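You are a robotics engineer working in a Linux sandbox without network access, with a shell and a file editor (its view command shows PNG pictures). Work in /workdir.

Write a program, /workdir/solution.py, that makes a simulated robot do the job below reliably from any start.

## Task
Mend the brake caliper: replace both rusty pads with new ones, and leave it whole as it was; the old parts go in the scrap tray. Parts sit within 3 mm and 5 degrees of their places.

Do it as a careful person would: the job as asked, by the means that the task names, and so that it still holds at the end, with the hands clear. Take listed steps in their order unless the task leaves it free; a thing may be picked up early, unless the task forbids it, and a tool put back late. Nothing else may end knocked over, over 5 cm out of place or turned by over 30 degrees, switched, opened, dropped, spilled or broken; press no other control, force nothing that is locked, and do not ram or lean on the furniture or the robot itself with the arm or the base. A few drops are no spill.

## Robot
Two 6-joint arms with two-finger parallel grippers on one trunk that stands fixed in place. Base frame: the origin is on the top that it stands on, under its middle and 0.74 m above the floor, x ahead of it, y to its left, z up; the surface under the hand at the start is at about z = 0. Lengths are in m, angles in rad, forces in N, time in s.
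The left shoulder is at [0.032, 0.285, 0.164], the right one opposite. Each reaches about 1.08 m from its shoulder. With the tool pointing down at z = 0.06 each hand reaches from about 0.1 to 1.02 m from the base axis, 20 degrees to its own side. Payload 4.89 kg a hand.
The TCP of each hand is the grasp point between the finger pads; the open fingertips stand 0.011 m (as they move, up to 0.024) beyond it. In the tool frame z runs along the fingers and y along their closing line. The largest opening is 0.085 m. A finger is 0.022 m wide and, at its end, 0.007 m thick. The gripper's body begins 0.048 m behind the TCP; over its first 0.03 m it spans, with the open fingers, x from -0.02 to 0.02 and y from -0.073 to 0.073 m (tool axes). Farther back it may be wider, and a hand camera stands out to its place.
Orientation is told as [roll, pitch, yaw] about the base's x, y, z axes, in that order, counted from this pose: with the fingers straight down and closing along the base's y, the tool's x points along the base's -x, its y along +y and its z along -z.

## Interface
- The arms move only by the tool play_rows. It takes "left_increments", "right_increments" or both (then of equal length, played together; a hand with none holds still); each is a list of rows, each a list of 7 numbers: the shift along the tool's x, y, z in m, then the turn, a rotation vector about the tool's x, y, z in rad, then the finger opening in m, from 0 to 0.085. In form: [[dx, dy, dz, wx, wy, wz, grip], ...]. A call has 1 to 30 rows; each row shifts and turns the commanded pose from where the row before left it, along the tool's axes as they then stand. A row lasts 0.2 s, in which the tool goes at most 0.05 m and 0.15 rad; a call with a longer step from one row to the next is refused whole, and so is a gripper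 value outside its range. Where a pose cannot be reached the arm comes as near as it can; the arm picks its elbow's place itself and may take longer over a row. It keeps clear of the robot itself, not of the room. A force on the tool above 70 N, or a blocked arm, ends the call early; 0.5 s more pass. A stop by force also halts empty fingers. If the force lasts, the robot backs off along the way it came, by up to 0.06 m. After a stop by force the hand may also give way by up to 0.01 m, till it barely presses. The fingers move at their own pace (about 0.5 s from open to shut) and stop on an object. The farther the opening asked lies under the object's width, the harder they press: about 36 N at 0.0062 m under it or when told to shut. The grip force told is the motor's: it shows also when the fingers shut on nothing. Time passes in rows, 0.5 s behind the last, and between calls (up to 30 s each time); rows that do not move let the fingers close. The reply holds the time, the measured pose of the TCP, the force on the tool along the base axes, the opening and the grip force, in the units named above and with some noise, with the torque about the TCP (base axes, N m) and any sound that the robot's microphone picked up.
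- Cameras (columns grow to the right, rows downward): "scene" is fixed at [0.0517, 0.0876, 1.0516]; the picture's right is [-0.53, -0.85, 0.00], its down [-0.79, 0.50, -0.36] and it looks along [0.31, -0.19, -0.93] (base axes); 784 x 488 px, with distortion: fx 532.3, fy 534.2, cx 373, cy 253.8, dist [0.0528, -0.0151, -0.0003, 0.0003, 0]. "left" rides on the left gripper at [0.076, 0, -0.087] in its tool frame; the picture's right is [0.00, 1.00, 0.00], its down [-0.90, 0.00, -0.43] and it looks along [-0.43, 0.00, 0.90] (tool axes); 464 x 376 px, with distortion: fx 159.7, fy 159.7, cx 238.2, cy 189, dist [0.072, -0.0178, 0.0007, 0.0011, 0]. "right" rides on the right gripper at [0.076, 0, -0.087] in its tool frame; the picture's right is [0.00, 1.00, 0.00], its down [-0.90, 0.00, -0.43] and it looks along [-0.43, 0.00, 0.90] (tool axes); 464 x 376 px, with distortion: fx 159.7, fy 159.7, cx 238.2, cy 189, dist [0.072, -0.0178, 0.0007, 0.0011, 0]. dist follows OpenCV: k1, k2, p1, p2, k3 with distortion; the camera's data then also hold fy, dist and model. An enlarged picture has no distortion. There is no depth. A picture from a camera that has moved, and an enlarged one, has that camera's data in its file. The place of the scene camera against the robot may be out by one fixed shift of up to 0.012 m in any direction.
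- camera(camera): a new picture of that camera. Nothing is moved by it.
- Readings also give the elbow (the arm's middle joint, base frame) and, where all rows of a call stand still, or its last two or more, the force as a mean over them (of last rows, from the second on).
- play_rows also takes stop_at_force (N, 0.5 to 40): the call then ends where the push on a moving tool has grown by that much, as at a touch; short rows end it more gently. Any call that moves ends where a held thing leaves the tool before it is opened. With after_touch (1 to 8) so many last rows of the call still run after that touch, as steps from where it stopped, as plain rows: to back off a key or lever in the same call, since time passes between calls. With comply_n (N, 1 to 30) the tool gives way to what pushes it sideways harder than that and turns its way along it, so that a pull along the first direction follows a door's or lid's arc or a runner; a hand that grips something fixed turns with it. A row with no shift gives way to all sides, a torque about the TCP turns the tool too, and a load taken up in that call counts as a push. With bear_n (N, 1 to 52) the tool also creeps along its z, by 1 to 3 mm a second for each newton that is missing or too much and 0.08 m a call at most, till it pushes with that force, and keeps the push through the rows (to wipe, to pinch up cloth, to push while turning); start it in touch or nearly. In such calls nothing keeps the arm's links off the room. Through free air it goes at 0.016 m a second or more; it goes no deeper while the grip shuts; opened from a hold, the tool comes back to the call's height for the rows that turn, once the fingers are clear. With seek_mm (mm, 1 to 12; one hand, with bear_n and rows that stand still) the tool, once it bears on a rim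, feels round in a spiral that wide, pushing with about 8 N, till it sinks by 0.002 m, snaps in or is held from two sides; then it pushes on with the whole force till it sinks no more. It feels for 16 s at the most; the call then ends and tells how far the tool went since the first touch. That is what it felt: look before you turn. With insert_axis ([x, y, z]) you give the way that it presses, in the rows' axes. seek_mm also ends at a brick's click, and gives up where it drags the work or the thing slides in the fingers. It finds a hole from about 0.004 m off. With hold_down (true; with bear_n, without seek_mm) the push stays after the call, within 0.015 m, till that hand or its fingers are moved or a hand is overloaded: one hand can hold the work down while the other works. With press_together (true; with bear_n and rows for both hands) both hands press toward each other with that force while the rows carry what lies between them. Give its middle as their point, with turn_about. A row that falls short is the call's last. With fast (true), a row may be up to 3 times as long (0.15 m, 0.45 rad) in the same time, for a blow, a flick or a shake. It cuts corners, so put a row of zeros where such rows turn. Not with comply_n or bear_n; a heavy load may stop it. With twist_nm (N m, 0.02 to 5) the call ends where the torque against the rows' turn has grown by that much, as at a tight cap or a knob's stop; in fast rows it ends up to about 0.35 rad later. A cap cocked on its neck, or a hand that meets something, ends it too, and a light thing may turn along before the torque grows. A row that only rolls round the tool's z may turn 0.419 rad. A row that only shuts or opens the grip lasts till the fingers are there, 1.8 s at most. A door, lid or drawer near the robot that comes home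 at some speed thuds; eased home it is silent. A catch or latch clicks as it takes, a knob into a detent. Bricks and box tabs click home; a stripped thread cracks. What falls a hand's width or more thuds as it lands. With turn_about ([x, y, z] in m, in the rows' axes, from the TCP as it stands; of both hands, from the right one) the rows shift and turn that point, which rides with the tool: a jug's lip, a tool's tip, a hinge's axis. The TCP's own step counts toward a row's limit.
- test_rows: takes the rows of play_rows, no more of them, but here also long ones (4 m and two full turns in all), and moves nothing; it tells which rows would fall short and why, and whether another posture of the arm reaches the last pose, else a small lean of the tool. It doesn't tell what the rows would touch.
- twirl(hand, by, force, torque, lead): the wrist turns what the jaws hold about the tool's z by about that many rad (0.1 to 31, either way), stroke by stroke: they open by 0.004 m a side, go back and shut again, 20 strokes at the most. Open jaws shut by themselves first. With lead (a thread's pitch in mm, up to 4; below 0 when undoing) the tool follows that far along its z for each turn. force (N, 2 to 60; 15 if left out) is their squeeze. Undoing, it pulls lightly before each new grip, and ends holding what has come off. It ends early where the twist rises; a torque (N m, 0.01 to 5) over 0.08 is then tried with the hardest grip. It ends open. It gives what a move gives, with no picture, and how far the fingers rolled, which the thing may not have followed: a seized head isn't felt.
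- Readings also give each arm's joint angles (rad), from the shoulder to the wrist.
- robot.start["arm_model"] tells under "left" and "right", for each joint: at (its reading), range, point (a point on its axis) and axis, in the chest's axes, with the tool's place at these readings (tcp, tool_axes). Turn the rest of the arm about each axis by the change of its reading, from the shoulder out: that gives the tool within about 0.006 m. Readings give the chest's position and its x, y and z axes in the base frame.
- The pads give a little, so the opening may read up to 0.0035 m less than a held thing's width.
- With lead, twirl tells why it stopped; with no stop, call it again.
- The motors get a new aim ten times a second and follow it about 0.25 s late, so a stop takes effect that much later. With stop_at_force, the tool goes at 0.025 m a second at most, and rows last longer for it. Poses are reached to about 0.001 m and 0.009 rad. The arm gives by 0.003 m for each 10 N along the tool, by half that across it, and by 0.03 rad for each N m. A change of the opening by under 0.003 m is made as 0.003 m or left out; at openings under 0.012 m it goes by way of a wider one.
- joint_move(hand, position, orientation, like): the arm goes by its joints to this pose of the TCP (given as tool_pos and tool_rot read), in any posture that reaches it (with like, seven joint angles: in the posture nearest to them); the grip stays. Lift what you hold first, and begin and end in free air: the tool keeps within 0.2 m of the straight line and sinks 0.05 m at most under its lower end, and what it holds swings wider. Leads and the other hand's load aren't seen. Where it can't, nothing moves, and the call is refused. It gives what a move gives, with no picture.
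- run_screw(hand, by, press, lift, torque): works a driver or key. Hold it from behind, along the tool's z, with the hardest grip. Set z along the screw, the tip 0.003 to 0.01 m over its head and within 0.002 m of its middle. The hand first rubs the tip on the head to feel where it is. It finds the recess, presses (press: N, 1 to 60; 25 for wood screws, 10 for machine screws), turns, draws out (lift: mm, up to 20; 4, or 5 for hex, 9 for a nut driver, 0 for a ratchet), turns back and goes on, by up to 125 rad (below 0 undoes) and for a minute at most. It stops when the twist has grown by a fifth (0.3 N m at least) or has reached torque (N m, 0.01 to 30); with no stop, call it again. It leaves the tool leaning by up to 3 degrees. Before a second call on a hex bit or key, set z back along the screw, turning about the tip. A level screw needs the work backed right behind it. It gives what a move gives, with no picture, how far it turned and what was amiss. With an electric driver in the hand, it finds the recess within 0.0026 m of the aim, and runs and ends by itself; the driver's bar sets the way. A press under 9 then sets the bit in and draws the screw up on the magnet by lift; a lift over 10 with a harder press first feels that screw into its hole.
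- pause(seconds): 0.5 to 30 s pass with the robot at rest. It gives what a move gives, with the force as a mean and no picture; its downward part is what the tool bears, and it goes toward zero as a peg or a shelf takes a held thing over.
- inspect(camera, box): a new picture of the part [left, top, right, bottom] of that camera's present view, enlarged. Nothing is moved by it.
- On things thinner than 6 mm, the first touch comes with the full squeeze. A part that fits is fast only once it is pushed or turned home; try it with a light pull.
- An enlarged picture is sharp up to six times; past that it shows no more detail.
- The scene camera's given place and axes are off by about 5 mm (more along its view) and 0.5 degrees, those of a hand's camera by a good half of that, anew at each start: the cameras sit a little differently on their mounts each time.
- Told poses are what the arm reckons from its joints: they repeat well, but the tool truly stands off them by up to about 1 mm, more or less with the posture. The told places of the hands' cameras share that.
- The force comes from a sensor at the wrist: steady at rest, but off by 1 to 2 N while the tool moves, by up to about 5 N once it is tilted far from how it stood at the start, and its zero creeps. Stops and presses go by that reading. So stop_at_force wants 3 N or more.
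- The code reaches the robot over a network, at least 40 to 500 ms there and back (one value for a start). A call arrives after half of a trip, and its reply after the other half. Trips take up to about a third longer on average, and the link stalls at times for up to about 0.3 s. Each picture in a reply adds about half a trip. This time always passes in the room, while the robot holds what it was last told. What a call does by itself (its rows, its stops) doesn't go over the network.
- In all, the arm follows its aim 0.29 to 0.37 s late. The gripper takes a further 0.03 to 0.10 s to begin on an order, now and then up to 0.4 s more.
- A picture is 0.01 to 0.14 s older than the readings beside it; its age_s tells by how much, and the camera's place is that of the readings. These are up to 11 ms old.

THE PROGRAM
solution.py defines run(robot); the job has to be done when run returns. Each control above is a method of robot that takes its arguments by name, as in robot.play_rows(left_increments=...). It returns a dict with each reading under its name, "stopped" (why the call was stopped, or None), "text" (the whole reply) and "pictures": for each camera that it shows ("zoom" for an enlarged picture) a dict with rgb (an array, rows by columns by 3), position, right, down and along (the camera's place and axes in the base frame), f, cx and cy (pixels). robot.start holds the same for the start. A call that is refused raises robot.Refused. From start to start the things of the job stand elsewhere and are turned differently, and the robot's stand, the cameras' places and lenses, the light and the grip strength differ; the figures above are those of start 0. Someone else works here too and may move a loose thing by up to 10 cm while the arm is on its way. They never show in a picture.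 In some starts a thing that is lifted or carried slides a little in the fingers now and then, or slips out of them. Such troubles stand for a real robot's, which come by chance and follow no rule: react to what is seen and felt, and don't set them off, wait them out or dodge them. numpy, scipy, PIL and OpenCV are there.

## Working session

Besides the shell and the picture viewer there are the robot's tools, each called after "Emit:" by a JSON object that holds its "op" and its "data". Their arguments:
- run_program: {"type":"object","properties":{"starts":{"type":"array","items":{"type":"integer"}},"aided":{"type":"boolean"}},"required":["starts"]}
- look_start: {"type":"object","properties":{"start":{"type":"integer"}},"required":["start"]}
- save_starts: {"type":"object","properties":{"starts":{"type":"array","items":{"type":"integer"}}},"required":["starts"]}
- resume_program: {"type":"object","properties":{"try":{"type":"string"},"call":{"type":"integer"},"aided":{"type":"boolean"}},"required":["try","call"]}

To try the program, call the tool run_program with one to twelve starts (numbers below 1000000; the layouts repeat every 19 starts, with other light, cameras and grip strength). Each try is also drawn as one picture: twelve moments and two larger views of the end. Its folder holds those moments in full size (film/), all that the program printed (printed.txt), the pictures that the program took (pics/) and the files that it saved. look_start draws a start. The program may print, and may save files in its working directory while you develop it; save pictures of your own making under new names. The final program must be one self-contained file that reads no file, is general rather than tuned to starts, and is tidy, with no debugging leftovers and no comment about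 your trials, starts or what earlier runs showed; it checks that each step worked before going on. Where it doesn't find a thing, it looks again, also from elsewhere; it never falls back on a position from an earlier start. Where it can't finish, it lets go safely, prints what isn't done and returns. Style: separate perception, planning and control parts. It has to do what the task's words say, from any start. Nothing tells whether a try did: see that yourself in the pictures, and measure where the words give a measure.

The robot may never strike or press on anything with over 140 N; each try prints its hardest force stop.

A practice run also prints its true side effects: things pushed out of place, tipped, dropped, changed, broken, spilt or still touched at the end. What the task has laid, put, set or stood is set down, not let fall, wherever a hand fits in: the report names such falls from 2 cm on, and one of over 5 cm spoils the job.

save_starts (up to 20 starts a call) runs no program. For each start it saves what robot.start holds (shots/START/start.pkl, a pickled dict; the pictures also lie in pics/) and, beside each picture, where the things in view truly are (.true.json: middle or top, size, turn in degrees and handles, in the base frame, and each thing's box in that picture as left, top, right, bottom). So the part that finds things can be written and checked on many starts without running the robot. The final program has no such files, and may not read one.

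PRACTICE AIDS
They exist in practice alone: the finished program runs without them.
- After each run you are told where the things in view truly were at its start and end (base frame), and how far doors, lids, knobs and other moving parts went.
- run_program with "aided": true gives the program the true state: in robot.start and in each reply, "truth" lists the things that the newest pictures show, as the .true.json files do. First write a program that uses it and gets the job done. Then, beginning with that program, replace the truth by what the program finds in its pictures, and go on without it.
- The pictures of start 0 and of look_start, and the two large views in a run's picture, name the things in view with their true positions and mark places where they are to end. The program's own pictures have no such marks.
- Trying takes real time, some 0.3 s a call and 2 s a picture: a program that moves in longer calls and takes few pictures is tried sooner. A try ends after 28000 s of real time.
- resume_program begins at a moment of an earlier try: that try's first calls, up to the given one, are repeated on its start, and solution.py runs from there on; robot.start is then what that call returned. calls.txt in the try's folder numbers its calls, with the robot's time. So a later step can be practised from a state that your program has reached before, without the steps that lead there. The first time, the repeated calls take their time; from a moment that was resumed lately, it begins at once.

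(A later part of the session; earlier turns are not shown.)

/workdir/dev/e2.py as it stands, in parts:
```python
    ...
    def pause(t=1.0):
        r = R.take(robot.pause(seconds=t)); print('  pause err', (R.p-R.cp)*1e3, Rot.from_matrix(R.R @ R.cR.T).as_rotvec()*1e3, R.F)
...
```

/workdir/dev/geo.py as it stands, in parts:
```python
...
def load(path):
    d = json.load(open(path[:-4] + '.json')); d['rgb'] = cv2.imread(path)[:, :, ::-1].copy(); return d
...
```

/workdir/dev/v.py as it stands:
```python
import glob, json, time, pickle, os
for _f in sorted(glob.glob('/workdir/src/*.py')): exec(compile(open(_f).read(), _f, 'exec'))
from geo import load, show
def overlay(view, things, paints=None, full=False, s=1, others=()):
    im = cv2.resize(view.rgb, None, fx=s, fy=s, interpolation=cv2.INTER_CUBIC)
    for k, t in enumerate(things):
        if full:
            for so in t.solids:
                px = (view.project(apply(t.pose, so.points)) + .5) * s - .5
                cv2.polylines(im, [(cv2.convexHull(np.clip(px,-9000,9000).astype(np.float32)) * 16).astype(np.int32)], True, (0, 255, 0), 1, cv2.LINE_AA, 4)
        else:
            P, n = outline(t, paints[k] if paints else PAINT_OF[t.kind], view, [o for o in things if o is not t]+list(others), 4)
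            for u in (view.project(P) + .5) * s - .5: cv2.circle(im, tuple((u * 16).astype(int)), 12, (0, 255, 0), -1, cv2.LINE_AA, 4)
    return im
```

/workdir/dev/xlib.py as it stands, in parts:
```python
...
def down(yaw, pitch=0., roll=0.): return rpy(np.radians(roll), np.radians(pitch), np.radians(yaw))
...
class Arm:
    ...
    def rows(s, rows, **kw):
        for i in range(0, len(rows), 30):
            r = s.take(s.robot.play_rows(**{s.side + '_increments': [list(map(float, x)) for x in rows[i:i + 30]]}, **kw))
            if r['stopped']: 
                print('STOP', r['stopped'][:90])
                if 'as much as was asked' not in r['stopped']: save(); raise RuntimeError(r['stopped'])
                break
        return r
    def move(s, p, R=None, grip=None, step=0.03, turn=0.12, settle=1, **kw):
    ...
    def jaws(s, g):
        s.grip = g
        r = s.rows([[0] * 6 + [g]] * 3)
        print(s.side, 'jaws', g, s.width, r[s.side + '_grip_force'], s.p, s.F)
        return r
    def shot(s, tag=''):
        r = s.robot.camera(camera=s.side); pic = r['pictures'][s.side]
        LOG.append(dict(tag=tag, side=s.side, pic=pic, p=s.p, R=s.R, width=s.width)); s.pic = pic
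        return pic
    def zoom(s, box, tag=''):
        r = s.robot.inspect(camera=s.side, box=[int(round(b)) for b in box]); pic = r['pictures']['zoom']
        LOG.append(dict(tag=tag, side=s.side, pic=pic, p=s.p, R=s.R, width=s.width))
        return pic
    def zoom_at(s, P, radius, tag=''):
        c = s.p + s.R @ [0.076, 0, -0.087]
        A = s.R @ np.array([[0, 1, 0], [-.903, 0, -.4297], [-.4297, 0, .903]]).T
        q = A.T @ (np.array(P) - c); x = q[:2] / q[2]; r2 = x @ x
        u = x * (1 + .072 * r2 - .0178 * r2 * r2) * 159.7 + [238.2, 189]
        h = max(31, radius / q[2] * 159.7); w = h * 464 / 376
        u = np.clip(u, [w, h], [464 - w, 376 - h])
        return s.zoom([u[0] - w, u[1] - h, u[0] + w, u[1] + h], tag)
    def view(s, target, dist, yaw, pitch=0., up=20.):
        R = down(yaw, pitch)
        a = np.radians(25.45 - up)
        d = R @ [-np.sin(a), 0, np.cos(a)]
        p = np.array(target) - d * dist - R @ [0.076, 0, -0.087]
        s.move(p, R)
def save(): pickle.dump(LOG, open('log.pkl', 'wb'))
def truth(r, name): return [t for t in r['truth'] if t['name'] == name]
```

View /workdir/start0/pics/000_scene.png

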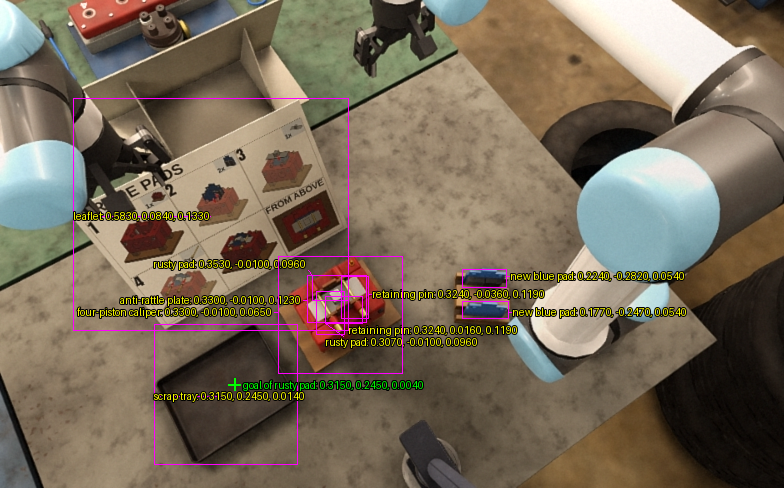

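View /workdir/runs/009_start0/film.png

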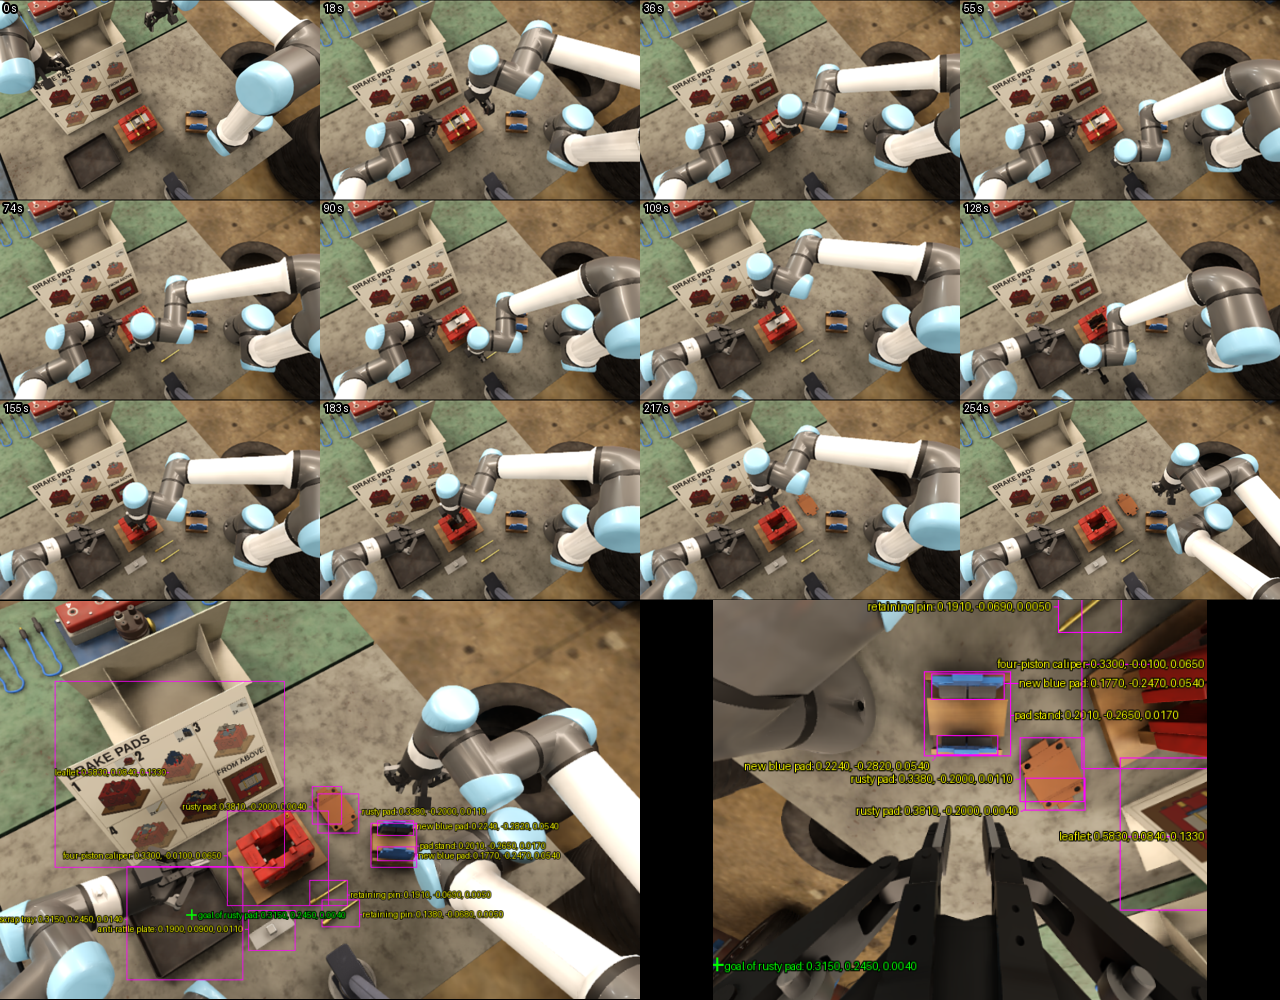

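```bash
cd /workdir && ls runs/009_start0/pics runs/003_start0/pics runs/008_start0/pics | grep png | tr '\n' ' '; cat mont.py; cat dev/t1.py; cat runs/009_start0/printed.txt | head -80
```

```text
000_left.png 000_right.png 000_scene.png 005_right.png 006_zoom.png 007_right.png 010_right.png 011_zoom.png 012_zoom.png 014_right.png 015_zoom.png 018_right.png 019_zoom.png 023_right.png 024_zoom.png 026_right.png 027_scene.png 000_left.png 000_right.png 000_scene.png 025_right.png 026_zoom.png 027_zoom.png 028_zoom.png 029_right.png 038_right.png 039_zoom.png 040_right.png 051_right.png 052_zoom.png 053_zoom.png 054_zoom.png 056_right.png 065_right.png 066_zoom.png 067_right.png 075_right.png 076_zoom.png 079_zoom.png 082_right.png 087_right.png 088_zoom.png 096_right.png 098_right.png 100_zoom.png 103_zoom.png 104_right.png 107_right.png 105_right.png 123_right.png 124_left.png 125_zoom.png 126_right.png 133_right.png 134_right.png 151_right.png 152_left.png 153_zoom.png 154_right.png 161_right.png 162_right.png 164_zoom.png 166_zoom.png 169_zoom.png 171_zoom.png 173_zoom.png 175_zoom.png 177_zoom.png 180_zoom.png 182_zoom.png 185_zoom.png 188_zoom.png 190_zoom.png 192_zoom.png import sys
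from PIL import Image
out=sys.argv[1]; cols=int(sys.argv[2]); fs=sys.argv[3:]
ims=[Image.open(f).convert('RGB') for f in fs]
w=max(i.width for i in ims); h=max(i.height for i in ims)
rows=(len(ims)+cols-1)//cols
W=Image.new('RGB',(w*cols,h*rows))
for k,i in enumerate(ims): W.paste(i,((k%cols)*w,(k//cols)*h))
W.save(out)
from v import *
L = Lens(); L.tint = np.array([1.06, 1, .85])
def V(r, n): return View(load(glob.glob(f'/workdir/runs/{r:03d}_start0/pics/{n:03d}_zoom.png')[0]), L)
vs = [V(9, 177), V(9, 180), V(9, 182), V(3, 6), V(3, 11), V(3, 15), V(3, 19), V(3, 24), V(8, 27)]
c = Thing('caliper', pose([.33, -.01, 0])); t = time.time()
c, q = fit_with_mount(c, vs[:3]); print(c.pose[:3, 3], heading(c.pose[:3, 0]), q, L.mount * 1e3, time.time() - t)
for v in vs:
    d, q = fit(c, [v], spread=LEVEL, reach=.003); print(d.pose[:3, 3] * 1e3, heading(d.pose[:3, 0]), q)
S = Lens(); S.tint = np.array([1.07, 1, .89])
sv = [View(load(f'/workdir/runs/002_start14/pics/{n:03d}_zoom.png'), S) for n in (8, 9)]
c2, q = fit(Thing('caliper', pose([.38, .04, 0])), sv, reach=.02, spread=np.array([.02,.02,.02,.01,.01,.01])); print(c2.pose, q)
show([overlay(sv[0], [c2], full=True), overlay(sv[1], [c2], full=True), overlay(vs[0], [c], s=1.5), overlay(vs[1], [c], s=1.5, full=True)])
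right move [ 0.3055 -0.01    0.1975] err mm [ 0.2 -0.2  0. ] mrad [-2.  0. -4.] F [ 0.6  0.5 -0.1] w 0.0221 t 140.2
right move [ 0.3055 -0.01    0.1475] err mm [0.5 0.  0.6] mrad [-2.  0. -2.] F [-0.2  0.3  0.1] w 0.0221 t 143.4
right jaws 0 0.0048 34.0 [ 0.306  -0.0101  0.1482] [-0.3 -0.1  0.2]
right move [ 0.3055 -0.01    0.1505] err mm [ 0.4 -0.2 -0.3] mrad [-2.  0. -2.] F [ 0.3  0.3 -2.4] w 0.0048 t 146.4
right move [ 0.3055 -0.01    0.1535] err mm [ 0.5 -0.2  0.9] mrad [-2.  0. -2.] F [-0.7  0.2 -2.8] w 0.0048 t 147.7
right move [ 0.3055 -0.01    0.1575] err mm [ 0.4 -0.3  1.5] mrad [-1.  0. -4.] F [0.4 0.1 0.2] w 0.0048 t 149.1
right move [ 0.3055 -0.01    0.1625] err mm [ 0.5 -0.4  0.6] mrad [-2.  0. -2.] F [ 0.5  0.6 -2.8] w 0.0048 t 150.5
right move [ 0.3055 -0.01    0.1675] err mm [ 0.4 -0.4  1.1] mrad [-2.  0. -2.] F [ 0.2 -0.1 -2.6] w 0.0048 t 151.8
right move [ 0.3055 -0.01    0.1725] err mm [ 0.2 -0.4  0.8] mrad [-2.  0. -2.] F [ 0.1  0.6 -2.3] w 0.0048 t 153.2
right move [ 0.3055 -0.01    0.1775] err mm [ 0.2 -0.4  1. ] mrad [-2.  0. -2.] F [ 0.5  0.4 -2.7] w 0.0048 t 154.6
right move [ 0.3055 -0.01    0.1875] err mm [ 0.3 -0.1  1.1] mrad [-2.  0. -2.] F [ 0.4  0.1 -2.6] w 0.0048 t 156.4
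right move [ 0.3055 -0.01    0.1975] err mm [ 0.1 -0.4  0.7] mrad [-2.  0. -2.] F [ 0.   0.3 -3. ] w 0.0048 t 158.1
right move [ 0.3055 -0.01    0.2075] err mm [ 0.2 -0.4  1.1] mrad [-2.  0. -2.] F [ 0.2  0.1 -2.8] w 0.0048 t 159.9
right move [ 0.3055 -0.01    0.2375] err mm [ 0.1 -0.8  0.8] mrad [-2.  0. -2.] F [ 0.1  0.2 -2.4] w 0.0048 t 162.9
   TRUE rusty pad [23.  0. 96.] -90.0 0
   TRUE rusty pad [-23.  -1. 175.] 90.0 0
right move [ 0.33   -0.2     0.2475] err mm [ 0.5 -0.1 -0.2] mrad [-2.  0. -2.] F [ 0.4  0.5 -2.5] w 0.0048 t 165.8
right move [ 0.33   -0.2     0.1075] err mm [0.7 0.1 1.4] mrad [-2.  0. -2.] F [-0.2 -1.   1.8] w 0.0048 t 167.7
STOP stopped in row 4 (right hand): the force on the tool changed by as much as was asked; the 
right move [ 0.33   -0.2     0.0925] err mm [ 0.6  0.2 16.4] mrad [-2.  0. -3.] F [-0.1  0.3 -2.8] w 0.0048 t 169.1
right jaws 0.025 0.0247 0.3 [ 0.3307 -0.1998  0.1089] [-0.2  0.5  0.1]
right move [ 0.33   -0.2     0.2475] err mm [0.5 0.  0.9] mrad [-2.  0. -3.] F [0.5 0.6 0.3] w 0.0247 t 172.6
   TRUE rusty pad [23.  0. 96.] -90.0 0
   TRUE rusty pad [  51. -190.    4.] 90.0 90
right move [ 0.3545 -0.01    0.1975] err mm [-0.   0.4  1.4] mrad [-3.  2. -2.] F [ 0.4 -0.2  0.1] w 0.0221 t 175.2
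right move [ 0.3545 -0.01    0.1475] err mm [-0.   0.2  2.2] mrad [-1.  0. -2.] F [ 0.1  0.  -0.3] w 0.0221 t 178.4
right jaws 0 0.0048 33.9 [ 0.3545 -0.01    0.1498] [-0.3 -1.3  0.9]
right move [ 0.3545 -0.01    0.1505] err mm [-0.   0.   1.5] mrad [-1.  0. -2.] F [-0.2  0.4 -2.5] w 0.0048 t 181.4
right move [ 0.3545 -0.01    0.1535] err mm [-0.1 -0.4  2.7] mrad [-1.  0. -2.] F [-0.2  0.8 -2.8] w 0.0048 t 182.7
right move [ 0.3545 -0.01    0.1575] err mm [-0.  -0.2  2.2] mrad [-1.  0. -2.] F [ 0.1  0.5 -3. ] w 0.0048 t 184.1
right move [ 0.3545 -0.01    0.1625] err mm [-0.  -0.2  2.2] mrad [-1.  0. -2.] F [ 0.   0.2 -2. ] w 0.0048 t 185.5
right move [ 0.3545 -0.01    0.1675] err mm [-0.1 -0.2  2.6] mrad [-1.  0. -2.] F [ 0.2  0.  -2.3] w 0.0048 t 186.8
right move [ 0.3545 -0.01    0.1725] err mm [-0.3 -0.3  1.9] mrad [-1.  0. -2.] F [-0.2  0.1 -2.5] w 0.0048 t 188.2
right move [ 0.3545 -0.01    0.1775] err mm [-0.3 -0.5  2.3] mrad [-1.  0. -2.] F [ 0.   0.5 -2.4] w 0.0048 t 189.6
right move [ 0.3545 -0.01    0.1875] err mm [-0.  -0.2  2.3] mrad [-1.  0. -2.] F [ 0.4  0.1 -2.3] w 0.0048 t 191.4
right move [ 0.3545 -0.01    0.1975] err mm [-0.2 -0.4  2.6] mrad [-1.  0. -2.] F [ 0.3 -0.3 -2.9] w 0.0048 t 193.1
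right move [ 0.3545 -0.01    0.2075] err mm [ 0.3 -0.3  2.3] mrad [-1.  0. -2.] F [-0.1  0.5 -3.2] w 0.0048 t 194.9
right move [ 0.3545 -0.01    0.2375] err mm [-0.  -0.4  2.1] mrad [-1.  0. -2.] F [ 0.  -0.1 -2.5] w 0.0048 t 197.9
   TRUE rusty pad [ 23.  -1. 186.] -90.0 0
   TRUE rusty pad [  51. -190.    4.] 90.0 90
right move [ 0.39   -0.2     0.2475] err mm [0.6 0.  1.9] mrad [-1.  0. -2.] F [ 0.   0.6 -2.6] w 0.0048 t 200.8
right move [ 0.39   -0.2     0.1075] err mm [0.4 0.4 1.5] mrad [-1.  0. -2.] F [ 0.3  0.  -2.6] w 0.0048 t 202.7
STOP stopped in row 6 (right hand): the force on the tool changed by as much as was asked; the 
right move [ 0.39   -0.2     0.0925] err mm [ 0.2  0.3 15.1] mrad [-2.  2. -4.] F [-0.1 -0.1 -2.3] w 0.0048 t 204.4
right jaws 0.025 0.0247 0.0 [ 0.3905 -0.1996  0.1075] [ 0.6  0.2 -0.1]
right move [ 0.39   -0.2     0.2475] err mm [0.7 0.3 1.2] mrad [-2.  0. -4.] F [0.6 0.3 0. ] w 0.0247 t 208.0
   TRUE rusty pad [   8. -190.   11.] -90.0 90
   TRUE rusty pad [  51. -190.    4.] 90.0 90
right move [0.33   0.0644 0.228 ] err mm [ 0.3 -0.6  1.5] mrad [-2.  0. -4.] F [0.2 0.1 0.3] w 0.0247 t 211.2
right move [ 0.33   -0.0071  0.2487] err mm [0.3 0.1 1.3] mrad [-4. -2. -1.] F [ 0.5 -0.2 -0.3] w 0.0247 t 213.3
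right move [ 0.4044 -0.01    0.228 ] err mm [ 0.  -0.4  1.4] mrad [-0.  2.  2.] F [0.  0.3 0.1] w 0.0247 t 217.2
right move [ 0.3454 -0.01    0.2479] err mm [ 0.2 -1.1  1.7] mrad [2. 0. 3.] F [ 0.6 -0.4 -0.2] w 0.0247 t 219.1
right move [ 0.4419 -0.01    0.1951] err mm [ 0.1 -0.2  1. ] mrad [5. 2. 1.] F [-0.4  0.7  0.1] w 0.0247 t 221.6
right move [0.3409 0.0009 0.2479] err mm [ 1.  -0.5  1.4] mrad [2. 4. 2.] F [ 0.3  0.  -0.2] w 0.0247 t 224.7
right move [ 0.4044 -0.01    0.228 ] err mm [ 0.9 -0.1  1.3] mrad [-3. -0.  2.] F [-0.1  0.2  0.1] w 0.0247 t 227.4
right move [0.33   0.0644 0.228 ] err mm [ 0.1 -0.   1. ] mrad [1. 2. 3.] F [ 0.8 -0.2  0.1] w 0.0247 t 231.3
right move [ 0.2556 -0.01    0.228 ] err mm [ 0.2 -0.4  1.2] mrad [ 2. -4. -0.] F [0.7 0.8 0.5] w 0.0247 t 235.2
right move [ 0.3 -0.2  0.3] err mm [ 0.7 -0.5  0.2] mrad [-3. -0.  2.] F [ 0.1  0.6 -0.3] w 0.0247 t 239.1
right move [ 0.2446 -0.205   0.203 ] err mm [0.2 0.1 0.7] mrad [-2.  1.  2.] F [ 0.8 -0.2  0.5] w 0.0247 t 241.3
right move [ 0.141  -0.2214  0.203 ] err mm [ 0.5 -0.3  0.8] mrad [ 0. -3.  4.] F [0.8 0.2 0. ] w 0.0247 t 245.2
right move [ 0.2229 -0.2809  0.2178] err mm [ 1.2 -0.1  0.4] mrad [1. 2. 4.] F [-0.3  0.9  0.2] w 0.0247 t 247.5
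right move [ 0.261  -0.3086  0.203 ] err mm [ 0.5 -0.   0.1] mrad [-2.  1.  0.] F [0.6 0.2 0.1] w 0.0247 t 253.9
```

```bash
cd /workdir && python mont.py /tmp/a.png 4 runs/003_start0/pics/006_zoom.png runs/003_start0/pics/019_zoom.png runs/008_start0/pics/025_right.png runs/008_start0/pics/027_zoom.png runs/008_start0/pics/028_zoom.png runs/008_start0/pics/079_zoom.png runs/009_start0/pics/151_right.png runs/009_start0/pics/153_zoom.png runs/009_start0/pics/164_zoom.png runs/009_start0/pics/166_zoom.png runs/009_start0/pics/188_zoom.png runs/009_start0/pics/190_zoom.png
```

```text
(no output)
```

View /tmp/a.png

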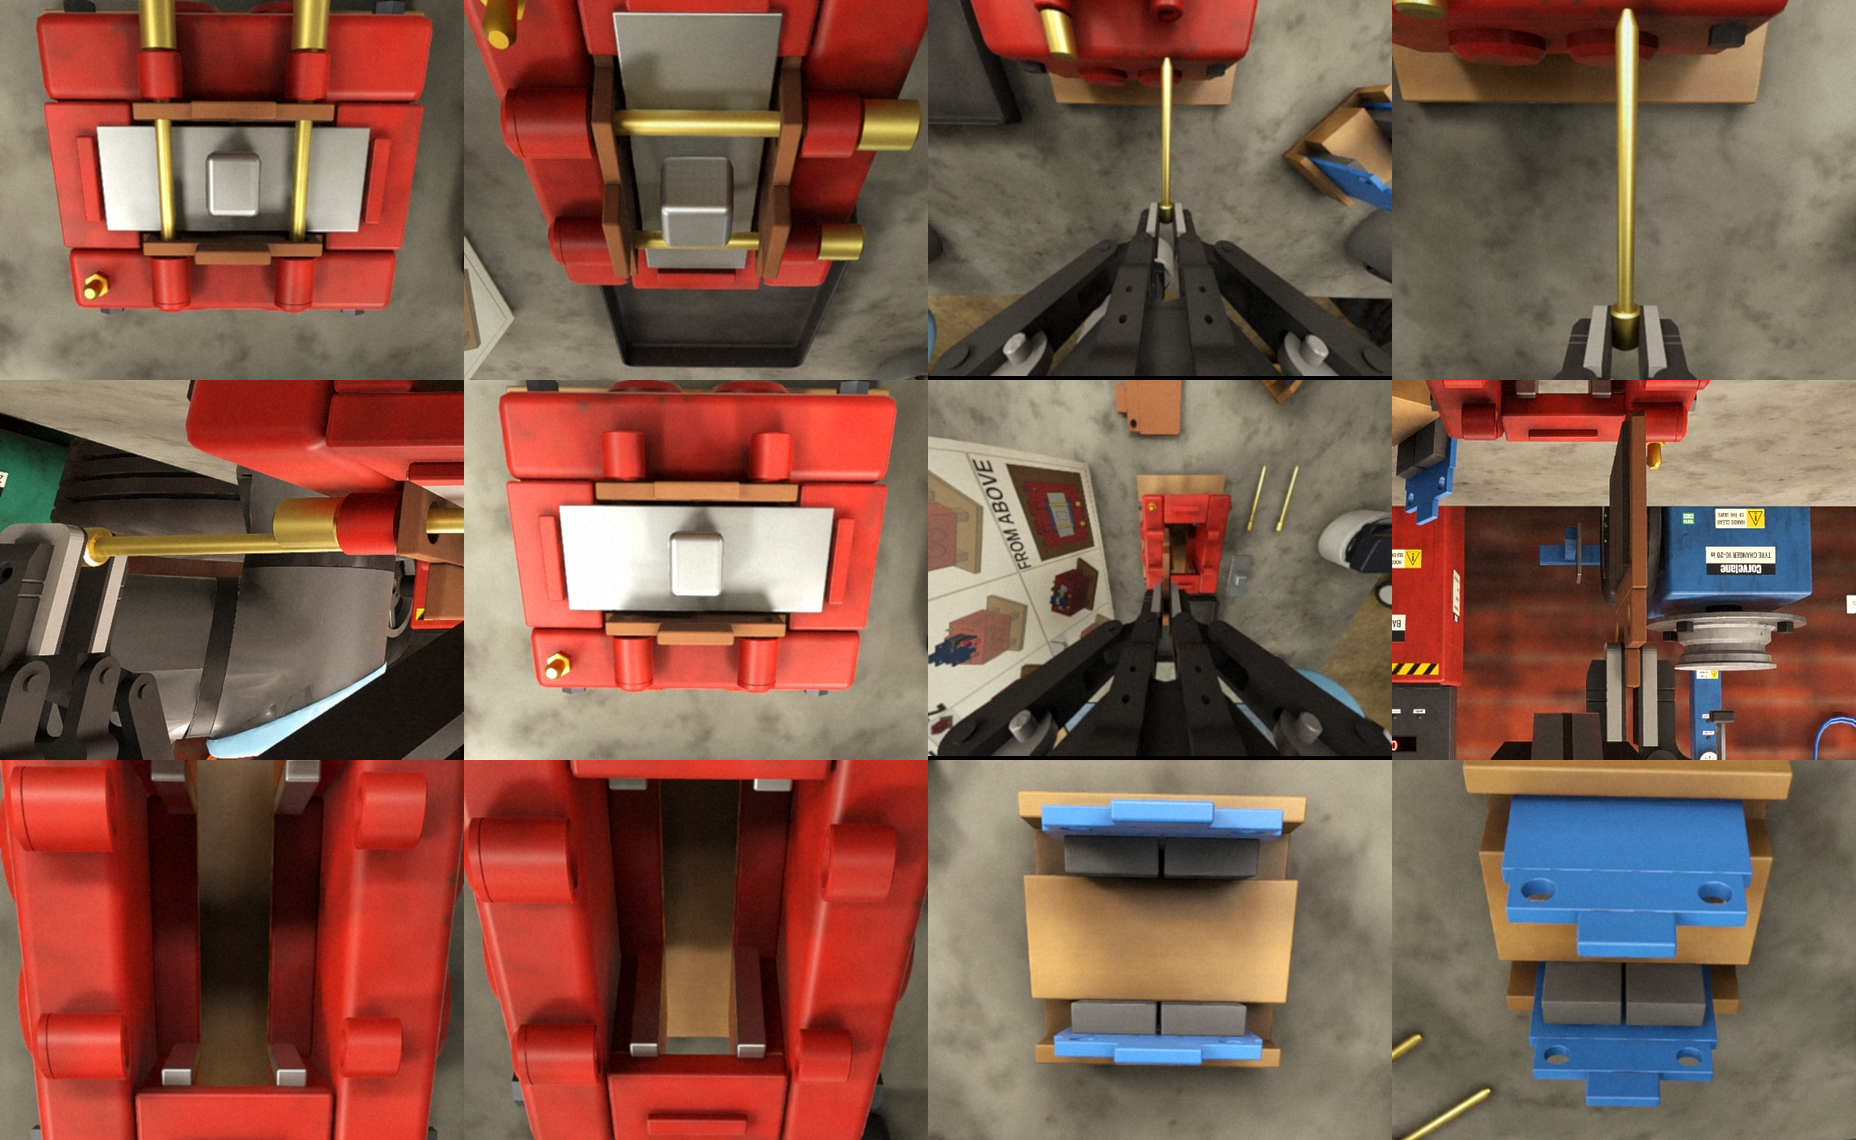

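```bash
cd /workdir && cat > dev/e8.py <<'EOF'
def run(robot):
    R = Arm(robot, 'right'); L = Arm(robot, 'left')
    L.move([L.p[0], L.p[1], 0.4]); R.move([R.p[0], R.p[1], 0.4])
    L.move([0.3, 0.4, 0.4], down(0), 0.0)
    L.move([0.25, 0.35, 0.3], down(-90))
    R.move([0.38, -0.15, 0.4], down(0))
    r = robot.camera(camera='right'); R.zoom([0, 0, 464, 376]); R.zoom([0, 15, 232, 203]); R.zoom([232, 15, 464, 203]);
    cal = np.array(truth(r, 'anti-rattle plate')[0]['centre']); cal[2] = 0
    def tr(*names):
        r = robot.camera(camera='right')
        for name in names:
            for t in truth(r, name): print('   TRUE', t['name'], (np.array(t['centre'])-cal)*1e3, t['yaw'], t['tilt'])
    R.move([0.3, -0.1, 0.3], down(90), 0.02)
    if abs(robot.start['left_tool_pos'][0] - .5301) < 1e-3:
        L.view([0.3, -0.1, 0.37], 0.4, -90, -80, 15); L.zoom_at([0.3, -0.1, 0.37], 0.11)
        R.jaws(0.08); L.zoom_at([0.3, -0.1, 0.37], 0.11); R.shot(); R.jaws(0.02)
        R.move([0.3, -0.1, 0.3], down(0)); L.zoom_at([0.3, -0.1, 0.37], 0.11)
        R.move([0.3, -0.1, 0.3], down(-90)); L.zoom_at([0.3, -0.1, 0.37], 0.11)
        R.move([0.3, -0.1, 0.3], down(0)); R.move([0.3, -0.1, 0.3], down(90))
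    RL = down(-90, -45)
    tip = cal + [0.04, 0.06, 0.118]
    P = tip - RL[:, 2] * 0.024
    L.move(P + [0, 0, 0.05], RL); L.move(P + [0, 0, 0.005], step=0.01)
    L.move(P + [0, 0, -0.01], step=0.001, stop_at_force=4)
    for i in range(3):
        L.move(L.cp + (L.F - [0, 0, 45]) * 0.00017, step=0.002)
    L.rows([[0]*7]*4, bear_n=45, hold_down=True, insert_axis=list(RL.T @ [0, 0, -1.])); print('LF', L.F)
    T = cal + [0, 0, 0.115]
    for k, y in enumerate((-0.026, 0.026)):
        H = cal + [-0.056, y, 0.119 + 0.0195]
        R.move(H + [0, 0, 0.05], down(180), 0.03)
        R.move(H, step=0.01); R.jaws(0.0)
        x0 = R.p[0]
        for d in (0.01, 0.03, 0.05, 0.07):
            R.move(H + [-d, 0, 0], step=0.003)
        for i in range(2):
            R.move(R.cp + [(x0 - 0.0755 - 0.003 * k) - R.p[0], 0, 0], step=0.002)
        for i in range(3):
            R.move(R.cp + R.F * 0.00017, step=0.002)
        R.jaws(0.03); R.move(R.cp + [0, 0, 0.04]); R.zoom_at(cal + [-0.07, y, 0.119], 0.06)
        tr('retaining pin', 'four-piston caliper')
    L.move(L.cp + [0, 0, 0.03], step=0.005); L.view(T + [-0.06, 0, 0], 0.3, -90, -70, 20); L.zoom_at(T + [-0.06, 0, 0], 0.07)
    R.view(T, 0.2, 90, 0, 25); R.zoom_at(T, 0.06)
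    robot.pause(seconds=30); tr('retaining pin'); robot.pause(seconds=30); robot.pause(seconds=30); robot.pause(seconds=30); tr('retaining pin')
    L.zoom_at(T + [-0.06, 0, 0], 0.07)
    save()
EOF
cat dev/xlib.py dev/e8.py > solution.py; python - <<'EOF'
import json,glob,pickle
import numpy as np
for s in range(19):
    T={}
    for f in glob.glob(f'/workdir/shots/{s}/pics/*.true.json'):
        d=json.load(open(f)); d=d if isinstance(d,list) else d.get('things',d)
        for t in d: T[t['name']]=t
    c=np.array(T['anti-rattle plate']['centre'][:2]) if 'anti-rattle plate' in T else None
    print(s,c,*[(n[:5],np.round(np.array(T[n]['centre'][:2])-(c if c is not None else 0),3).tolist(),T[n].get('yaw')) for n in ('pad stand','scrap tray','leaflet') if n in T])
d=pickle.load(open('/workdir/shots/0/start.pkl','rb')); print(json.dumps(d['arm_model']['left']))
EOF
```

```text
0 [ 0.33 -0.01] ('scrap', [-0.015, 0.255], -90.0) ('leafl', [0.253, 0.094], -91.0)
1 [ 0.33 -0.06] ('scrap', [-0.015, 0.255], -90.0) ('leafl', [0.229, 0.076], -100.0)
2 [0.28 0.04] ('pad s', [0.003, -0.199], -88.0) ('leafl', [0.209, 0.066], -89.0)
3 [ 0.28 -0.06] ('pad s', [-0.059, -0.237], -98.0) ('scrap', [-0.015, 0.255], -90.0) ('leafl', [0.239, -0.107], -77.0)
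4 [0.38 0.04] ('pad s', [0.071, -0.252], -122.0) ('scrap', [-0.015, 0.255], -90.0) ('leafl', [0.237, 0.113], -94.0)
5 [ 0.33 -0.06] ('pad s', [0.068, -0.263], -114.0) ('scrap', [-0.015, 0.255], -90.0) ('leafl', [0.279, 0.009], -86.0)
6 [ 0.28 -0.01] ('pad s', [0.081, -0.211], -110.0) ('leafl', [0.294, -0.001], -90.0)
7 [0.33 0.04] ('pad s', [0.037, -0.264], -111.0) ('scrap', [-0.015, 0.255], -90.0) ('leafl', [0.239, 0.107], -89.0)
8 [ 0.38 -0.06] ('scrap', [-0.015, 0.255], -90.0) ('leafl', [0.26, 0.117], -88.0)
9 [ 0.38 -0.11] ('pad s', [-0.029, -0.2], -78.0) ('scrap', [-0.015, 0.255], -90.0) ('leafl', [0.266, 0.091], -87.0)
10 [0.33 0.04] ('pad s', [-0.132, -0.235], -73.0) ('scrap', [-0.015, 0.255], -90.0) ('leafl', [0.271, 0.048], -87.0)
11 [ 0.33 -0.01] ('pad s', [-0.008, -0.242], -62.0) ('scrap', [-0.015, 0.255], -90.0) ('leafl', [0.253, -0.021], -91.0)
12 [ 0.38 -0.06] ('pad s', [0.059, -0.263], -123.0) ('scrap', [-0.015, 0.255], -90.0) ('leafl', [0.26, -0.024], -92.0)
13 [ 0.33 -0.06] ('pad s', [-0.049, -0.224], -113.0) ('leafl', [0.226, -0.008], -87.0)
14 [0.38 0.04] ('pad s', [-0.028, -0.218], -85.0) ('scrap', [-0.015, 0.255], -90.0) ('leafl', [0.234, -0.069], -80.0)
15 [ 0.38 -0.06] ('pad s', [0.0, -0.222], -86.0) ('scrap', [-0.015, 0.255], -90.0) ('leafl', [0.208, -0.057], -96.0)
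16 [ 0.28 -0.06] ('pad s', [-0.025, -0.251], -64.0) ('scrap', [-0.015, 0.255], -90.0) ('leafl', [0.265, -0.035], -93.0)
17 [ 0.33 -0.06] ('pad s', [0.015, -0.235], -92.0) ('scrap', [-0.015, 0.255], -90.0) ('leafl', [0.286, -0.011], -88.0)
18 [0.38 0.04] ('pad s', [-0.079, -0.205], -126.0) ('scrap', [-0.015, 0.255], -90.0) ('leafl', [0.229, 0.1], -99.0)
{"at": [0.20769, 0.04555, 0.0, 1.40534, 1.45107, 1.5708, 0.20752], "range": [[-2.96706, 2.96706], [-1.65806, 1.95477], [0.0, 0.0], [0.03491, 2.86234], [-1.15192, 4.76475], [-2.96706, 2.96706], [-3.05433, 3.05433]], "point": [[0.06, 0.42, 0.0], [0.0315, 0.285, 0.0], [0.0315, 0.285, 0.0], [0.0775, 0.4092, 0.4246], [0.4583, 0.3289, 0.4715], [0.4321, 0.2046, 0.4715], [0.53, 0.184, 0.3715]], "axis": [[0.0, 0.0, -1.0], [0.2063, 0.9785, 0.0], [0.0, 0.0, 0.0], [0.2063, 0.9785, 0.0], [-0.2063, -0.9785, 0.0], [0.9785, -0.2063, 0.0002], [-0.0002, 0.0, 1.0]], "slides": [false, false, false, false, false, false, false], "tcp": [0.53, 0.184, 0.2294], "tool_axes": [[-1.0, 0.0003, -0.0002], [0.0003, 1.0, 0.0], [0.0002, 0.0, -1.0]]}
```

Emit:
{"op": "run_program", "data": {"starts": [0,3,7], "aided": true}}

```text
start 0: the program ran to its end; ended at 235 s after 73 calls; force stops 0; side effects: none; picture: runs/010_start0/film.png
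truly, at the start (base frame, m): new blue pad middle [0.224, -0.282, 0.054], turned -126.0 degrees; new blue pad middle [0.177, -0.247, 0.054], turned 54.0 degrees; anti-rattle plate middle [0.33, -0.01, 0.123], turned -90.0 degrees; retaining pin middle [0.324, 0.016, 0.119], turned -90.0 degrees; retaining pin middle [0.324, -0.036, 0.119], turned -90.0 degrees; rusty pad middle [0.353, -0.01, 0.096], turned -90.0 degrees; rusty pad middle [0.307, -0.01, 0.096], turned 90.0 degrees; scrap tray inside top [0.315, 0.245, 0.004], turned -90.0 degrees; leaflet middle [0.583, 0.084, 0.133], turned -91.0 degrees; four-piston caliper middle [0.33, -0.01, 0.065], turned -90.0 degrees; scrap tray middle [0.315, 0.245, 0.014], turned -90.0 degrees
truly, at the end (base frame, m): new blue pad middle [0.224, -0.282, 0.054], turned -126.0 degrees; new blue pad middle [0.177, -0.247, 0.054], turned 54.0 degrees; anti-rattle plate middle [0.33, -0.01, 0.123], turned -90.0 degrees; retaining pin middle [0.245, 0.016, 0.119], turned -90.0 degrees; retaining pin middle [0.248, -0.035, 0.119], turned -90.0 degrees; rusty pad middle [0.352, -0.01, 0.096], turned -90.0 degrees; rusty pad middle [0.307, -0.01, 0.096], turned 90.0 degrees; scrap tray inside top [0.315, 0.245, 0.004], turned -90.0 degrees; four-piston caliper middle [0.33, -0.01, 0.065], turned -90.0 degrees; scrap tray middle [0.315, 0.245, 0.014], turned -90.0 degrees; leaflet middle [0.583, 0.084, 0.133], turned -91.0 degrees; pad stand middle [0.201, -0.265, 0.017], turned -126.0 degrees
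. -3. -8.] F [ 2.1 -0.5  1.3] w 0.012 t 76.0
right jaws 0.03 0.0305 0.0 [ 0.1976 -0.035   0.1384] [ 0.5  0.4 -0.2]
right move [ 0.1989 -0.0357  0.1786] err mm [-1.3  0.7 -0. ] mrad [-2.  3. -8.] F [ 0.7  0.2 -0.4] w 0.0305 t 78.9
   TRUE retaining pin [ -6.  26. 119.] -90.0 90
   TRUE retaining pin [-82. -25. 120.] -91.0 90
   TRUE four-piston caliper [ 0.  0. 65.] -90.0 0
right move [0.274  0.016  0.1885] err mm [-0.5  0.3 -0.2] mrad [-2.  5. -8.] F [0.1 0.1 0.3] w 0.0305 t 80.9
right move [0.274  0.016  0.1385] err mm [-0.5  0.3  0.6] mrad [-2.  3. -8.] F [0.2 0.3 0.2] w 0.0305 t 83.1
right jaws 0.0 0.012 35.4 [0.2734 0.0162 0.1392] [ 0.6  0.1 -0.3]
right move [0.264  0.016  0.1385] err mm [3.9 0.1 0.7] mrad [ -2. -14.  -9.] F [17.1  1.4  0. ] w 0.012 t 86.5
right move [0.244  0.016  0.1385] err mm [3.3 0.4 1. ] mrad [ -2. -10.  -9.] F [14.9  0.7  0.5] w 0.012 t 88.8
right move [0.224  0.016  0.1385] err mm [2.7 0.3 0.8] mrad [ -2. -10.  -9.] F [15.3  0.5  0.2] w 0.012 t 91.2
right move [0.204  0.016  0.1385] err mm [3.3 0.3 0.6] mrad [ -2. -14.  -9.] F [15.7  1.2 -0.3] w 0.012 t 93.6
right move [0.1916 0.016  0.1385] err mm [2.4 0.8 0.8] mrad [ -2. -14.  -9.] F [15.3  0.2  0.6] w 0.012 t 95.9
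right move [0.1925 0.016  0.1385] err mm [1.5 0.5 0.8] mrad [ -2. -11.  -8.] F [12.3  0.8  0.3] w 0.012 t 97.1
right move [0.1946 0.0161 0.1386] err mm [-0.5  0.2  0.7] mrad [-2. -4. -6.] F [ 6.4  0.5 -0.1] w 0.012 t 98.5
right move [0.1957 0.0162 0.1385] err mm [-1.6  0.5  0.4] mrad [-2. -3. -9.] F [4.1 0.  0.3] w 0.012 t 99.7
right move [0.1964 0.0162 0.1386] err mm [-2.2  0.4  0.5] mrad [-2.  0. -9.] F [ 1.1  0.4 -0.3] w 0.012 t 100.8
right jaws 0.03 0.0305 0.1 [0.1941 0.0166 0.1392] [ 1.   0.5 -0.9]
right move [0.1964 0.0162 0.1786] err mm [-2.4  0.3 -0.3] mrad [-2.  0. -9.] F [ 0.6  0.6 -0.3] w 0.0305 t 103.8
   TRUE retaining pin [-85.  26. 119.] -90.0 90
   TRUE retaining pin [-82. -25. 119.] -90.0 90
   TRUE four-piston caliper [ 0.  0. 65.] -90.0 0
left move [0.368  0.0681 0.1535] err mm [ 0.5 -0.5 -2.3] mrad [0. 1. 2.] F [-1.5  0.1  0.4] w 0.0 t 106.2
left move [0.27   0.1726 0.232 ] err mm [ 0.4 -1.  -3. ] mrad [-0.  3. -2.] F [-2.3  0.   2.1] w 0.0 t 108.4
right move [0.33   0.0644 0.228 ] err mm [-1.6 -0.  -0.9] mrad [-2.  5. -7.] F [0.1 0.3 0. ] w 0.0305 t 112.3
   TRUE retaining pin [-85.  26. 119.] -90.0 91
   TRUE retaining pin [-82. -25. 119.] -90.0 90
   TRUE retaining pin [-85.  26. 119.] -90.0 91
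   TRUE retaining pin [-82. -25. 119.] -90.0 90

start 3: the program ran to its end; ended at 242 s after 61 calls; force stops 0; side effects: none; picture: runs/010_start3/film.png
truly, at the start (base frame, m): new blue pad middle [0.25, -0.301, 0.054], turned -98.0 degrees; new blue pad middle [0.192, -0.293, 0.054], turned 82.0 degrees; anti-rattle plate middle [0.28, -0.06, 0.123], turned -90.0 degrees; retaining pin middle [0.274, -0.034, 0.119], turned -90.0 degrees; retaining pin middle [0.274, -0.086, 0.119], turned -90.0 degrees; rusty pad middle [0.303, -0.06, 0.096], turned -90.0 degrees; rusty pad middle [0.257, -0.06, 0.096], turned 90.0 degrees; scrap tray inside top [0.265, 0.195, 0.004], turned -90.0 degrees; leaflet middle [0.519, -0.167, 0.133], turned -77.0 degrees; pad stand middle [0.221, -0.297, 0.017], turned -98.0 degrees; four-piston caliper middle [0.28, -0.06, 0.065], turned -90.0 degrees; firing order chart middle [0.861, -0.06, 0.133], turned 90.0 degrees; scrap tray middle [0.265, 0.195, 0.014], turned -90.0 degrees
truly, at the end (base frame, m): new blue pad middle [0.25, -0.301, 0.054], turned -98.0 degrees; new blue pad middle [0.192, -0.293, 0.054], turned 82.0 degrees; anti-rattle plate middle [0.28, -0.06, 0.123], turned -90.0 degrees; retaining pin middle [0.195, -0.034, 0.119], turned -90.0 degrees; retaining pin middle [0.198, -0.086, 0.119], turned -90.0 degrees; rusty pad middle [0.303, -0.06, 0.096], turned -90.0 degrees; rusty pad middle [0.257, -0.06, 0.096], turned 90.0 degrees; scrap tray inside top [0.265, 0.195, 0.004], turned -90.0 degrees; four-piston caliper middle [0.28, -0.06, 0.065], turned -90.0 degrees; scrap tray middle [0.265, 0.195, 0.014], turned -90.0 degrees; leaflet middle [0.519, -0.167, 0.133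], turned -77.0 degrees; pad stand middle [0.221, -0.297, 0.017], turned -98.0 degrees
77 -0.0865  0.1392] [ 0.4 -0.4  0.1]
right move [ 0.1489 -0.0861  0.1787] err mm [-1.2 -0.2  0.7] mrad [-3. -2. -4.] F [-0.2 -0.3 -0.2] w 0.0302 t 71.5
   TRUE retaining pin [ -6.  26. 119.] -90.0 90
   TRUE retaining pin [-82. -26. 120.] -90.0 90
   TRUE four-piston caliper [ 0.  0. 65.] -90.0 0
right move [ 0.224  -0.034   0.1885] err mm [-0.9 -0.4  0.2] mrad [-5. -2. -4.] F [-0.5 -0.4  0.1] w 0.0302 t 75.1
right move [ 0.224  -0.034   0.1385] err mm [-1.2 -0.6  0.3] mrad [-5. -2. -4.] F [ 0.4 -0.5  0.4] w 0.0302 t 77.7
right jaws 0.0 0.0119 30.5 [ 0.2227 -0.0344  0.1391] [0.3 0.7 0.8]
right move [ 0.214  -0.034   0.1385] err mm [ 2.9 -0.5  1. ] mrad [ -4. -14.  -4.] F [14.3  2.  -0.7] w 0.0119 t 82.0
right move [ 0.194  -0.034   0.1385] err mm [ 2.  -0.1  0.9] mrad [ -6. -14.  -6.] F [12.3 -0.2  0.1] w 0.0119 t 84.7
right move [ 0.174  -0.034   0.1385] err mm [ 1.8 -0.7  1.1] mrad [ -5. -14.  -4.] F [12.3 -0.2 -0.1] w 0.0119 t 87.5
right move [ 0.154  -0.034   0.1385] err mm [ 2.3 -0.6  1.1] mrad [ -3. -16.  -4.] F [12.7 -0.1  0.2] w 0.0119 t 90.3
right move [ 0.1419 -0.034   0.1385] err mm [ 1.5 -0.6  1.2] mrad [ -3. -16.  -4.] F [12.7  0.4  0.1] w 0.0119 t 93.1
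right move [ 0.1427 -0.034   0.1385] err mm [ 0.7 -0.2  1.5] mrad [ -5. -12.  -6.] F [10.5 -0.1 -0.4] w 0.0119 t 94.8
right move [ 0.1445 -0.034   0.1384] err mm [-1.  -0.5  1.2] mrad [ -4. -11.  -2.] F [4.2 0.2 0.9] w 0.0119 t 96.4
right move [ 0.1452 -0.034   0.1386] err mm [-1.6 -0.5  1.3] mrad [-2. -2. -2.] F [ 0.9 -0.2  0.4] w 0.0119 t 98.0
right move [ 0.1454 -0.034   0.1387] err mm [-1.8 -0.5  1.2] mrad [-0. -2. -2.] F [0.6 0.  0.3] w 0.0119 t 99.5
right jaws 0.03 0.0302 0.2 [ 0.1436 -0.0345  0.1399] [ 0.4 -0.2 -0.4]
right move [ 0.1454 -0.034   0.1787] err mm [-2.  -1.   0.3] mrad [-0. -2. -2.] F [ 0.8  0.3 -0.1] w 0.0302 t 103.4
   TRUE retaining pin [-85.  26. 119.] -90.0 91
   TRUE retaining pin [-82. -26. 119.] -90.0 91
   TRUE four-piston caliper [ 0.  0. 65.] -90.0 0
left move [0.319  0.0177 0.1519] err mm [-0.6 -0.5 -2. ] mrad [-4. -1. -4.] F [-1.9  1.  -0.2] w 0.0 t 107.5
left move [0.22   0.1226 0.232 ] err mm [-0.5 -1.  -2.2] mrad [-1.  1.  0.] F [-1.4  2.7  0.5] w 0.0 t 110.2
right move [0.28   0.0144 0.228 ] err mm [-1.4 -0.6  0.6] mrad [-3.  3.  0.] F [ 0.3 -0.1  0.1] w 0.0302 t 115.1
   TRUE retaining pin [-85.  26. 119.] -90.0 91
   TRUE retaining pin [-82. -26. 119.] -90.0 91
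   TRUE retaining pin [-85.  26. 119.] -90.0 91
   TRUE retaining pin [-82. -26. 119.] -90.0 91

start 7: the program ran to its end; ended at 229 s after 61 calls; force stops 0; side effects: none; picture: runs/010_start7/film.png
truly, at the start (base frame, m): new blue pad middle [0.395, -0.234, 0.054], turned -111.0 degrees; new blue pad middle [0.34, -0.213, 0.054], turned 69.0 degrees; anti-rattle plate middle [0.33, 0.04, 0.123], turned -90.0 degrees; retaining pin middle [0.324, 0.066, 0.119], turned -90.0 degrees; retaining pin middle [0.324, 0.014, 0.119], turned -90.0 degrees; rusty pad middle [0.353, 0.04, 0.096], turned -90.0 degrees; rusty pad middle [0.307, 0.04, 0.096], turned 90.0 degrees; scrap tray inside top [0.315, 0.295, 0.004], turned -90.0 degrees; leaflet middle [0.569, 0.147, 0.133], turned -89.0 degrees; scrap tray middle [0.315, 0.295, 0.014], turned -90.0 degrees; pad stand middle [0.367, -0.224, 0.017], turned -111.0 degrees; four-piston caliper middle [0.33, 0.04, 0.065], turned -90.0 degrees
truly, at the end (base frame, m): new blue pad middle [0.395, -0.234, 0.054], turned -111.0 degrees; new blue pad middle [0.34, -0.213, 0.054], turned 69.0 degrees; anti-rattle plate middle [0.33, 0.04, 0.123], turned -90.0 degrees; retaining pin middle [0.251, 0.066, 0.12], turned -90.0 degrees; retaining pin middle [0.248, 0.014, 0.119], turned -90.0 degrees; rusty pad middle [0.352, 0.04, 0.096], turned -90.0 degrees; rusty pad middle [0.307, 0.04, 0.096], turned 90.0 degrees; scrap tray inside top [0.315, 0.295, 0.004], turned -90.0 degrees; four-piston caliper middle [0.33, 0.04, 0.065], turned -90.0 degrees; scrap tray middle [0.315, 0.295, 0.014], turned -90.0 degrees; leaflet middle [0.569, 0.147, 0.133], turned -89.0 degrees; pad stand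 middle [0.367, -0.224, 0.017], turned -111.0 degrees
0. ] w 0.0121 t 60.2
right jaws 0.03 0.0295 0.1 [0.198  0.0135 0.1399] [ 0.4 -0.7 -0.1]
right move [0.1994 0.0138 0.1786] err mm [-1.5 -0.2  1.2] mrad [ 2. -4.  6.] F [ 0.3  0.1 -0.7] w 0.0295 t 63.7
   TRUE retaining pin [ -7.  26. 119.] -90.0 90
   TRUE retaining pin [-82. -26. 119.] -90.0 90
   TRUE four-piston caliper [ 0.  0. 65.] -90.0 0
right move [0.274  0.066  0.1885] err mm [-1.1 -0.6  1.6] mrad [ 0. -2.  6.] F [-0.3 -0.5 -0.3] w 0.0295 t 66.9
right move [0.274  0.066  0.1385] err mm [-1.2  0.3  1.8] mrad [ 2. -4.  6.] F [ 0.3 -0.6 -0.1] w 0.0295 t 69.3
right jaws 0.0 0.0121 24.8 [0.2727 0.0663 0.1406] [ 0.4 -0.8  0.3]
right move [0.264  0.066  0.1385] err mm [3.4 0.3 2.2] mrad [  3. -18.   2.] F [13.4 -0.6 -0.3] w 0.0121 t 73.2
right move [0.244  0.066  0.1385] err mm [2.5 0.1 2.1] mrad [  3. -16.   2.] F [12.8 -0.1  0.4] w 0.0121 t 75.8
right move [0.224  0.066  0.1385] err mm [2.5 0.3 2.4] mrad [  3. -18.   2.] F [14.4 -0.3 -0.2] w 0.0121 t 78.4
right move [0.204  0.066  0.1385] err mm [ 2.1 -0.1  2.3] mrad [  3. -16.   2.] F [14.1 -0.4  0. ] w 0.0121 t 81.1
right move [0.1921 0.066  0.1385] err mm [ 2.2 -0.3  2.4] mrad [  3. -16.   2.] F [13.8  0.3 -0.3] w 0.0121 t 83.5
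right move [0.192  0.066  0.1385] err mm [ 2.2 -0.3  2.4] mrad [  3. -16.   2.] F [13.7  0.1 -0.2] w 0.0121 t 84.9
right move [0.1943 0.066  0.1385] err mm [-0.1 -0.2  1.9] mrad [ 3. -9.  4.] F [ 6.8  0.2 -0.2] w 0.0121 t 86.6
right move [0.1955 0.0661 0.1384] err mm [-1.2 -0.3  2.1] mrad [ 3. -7.  4.] F [ 3.7  0.  -0.2] w 0.0121 t 88.0
right move [0.1961 0.0661 0.1384] err mm [-1.8 -0.3  2.2] mrad [ 3. -3.  4.] F [ 0.8  0.2 -0.4] w 0.0121 t 89.4
right jaws 0.03 0.0295 0.0 [0.1943 0.0658 0.1407] [ 0.2  0.  -0.2]
right move [0.1961 0.0661 0.1784] err mm [-2.1 -0.6  1.8] mrad [ 3. -3.  4.] F [-0.7  0.1 -0.4] w 0.0295 t 92.9
   TRUE retaining pin [-79.  26. 120.] -90.0 89
   TRUE retaining pin [-82. -26. 119.] -90.0 91
   TRUE four-piston caliper [ 0.  0. 65.] -90.0 0
left move [0.3675 0.1172 0.1525] err mm [-0.6  0.3 -2. ] mrad [ 1. -2.  1.] F [-2.8 -0.6 -0.6] w 0.0 t 96.4
left move [0.27   0.2226 0.232 ] err mm [ 3.  -2.6 -3.6] mrad [14. -1.  1.] F [-3.3  0.1  0.7] w 0.0 t 98.8
right move [0.33   0.1144 0.228 ] err mm [-2.4 -0.3  1.3] mrad [ 5. -4.  3.] F [-0.2 -0.4 -0.2] w 0.0295 t 103.3
   TRUE retaining pin [-79.  26. 120.] -90.0 89
   TRUE retaining pin [-82. -26. 119.] -90.0 91
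   TRUE retaining pin [-79.  26. 120.] -90.0 89
   TRUE retaining pin [-82. -26. 119.] -90.0 91
```

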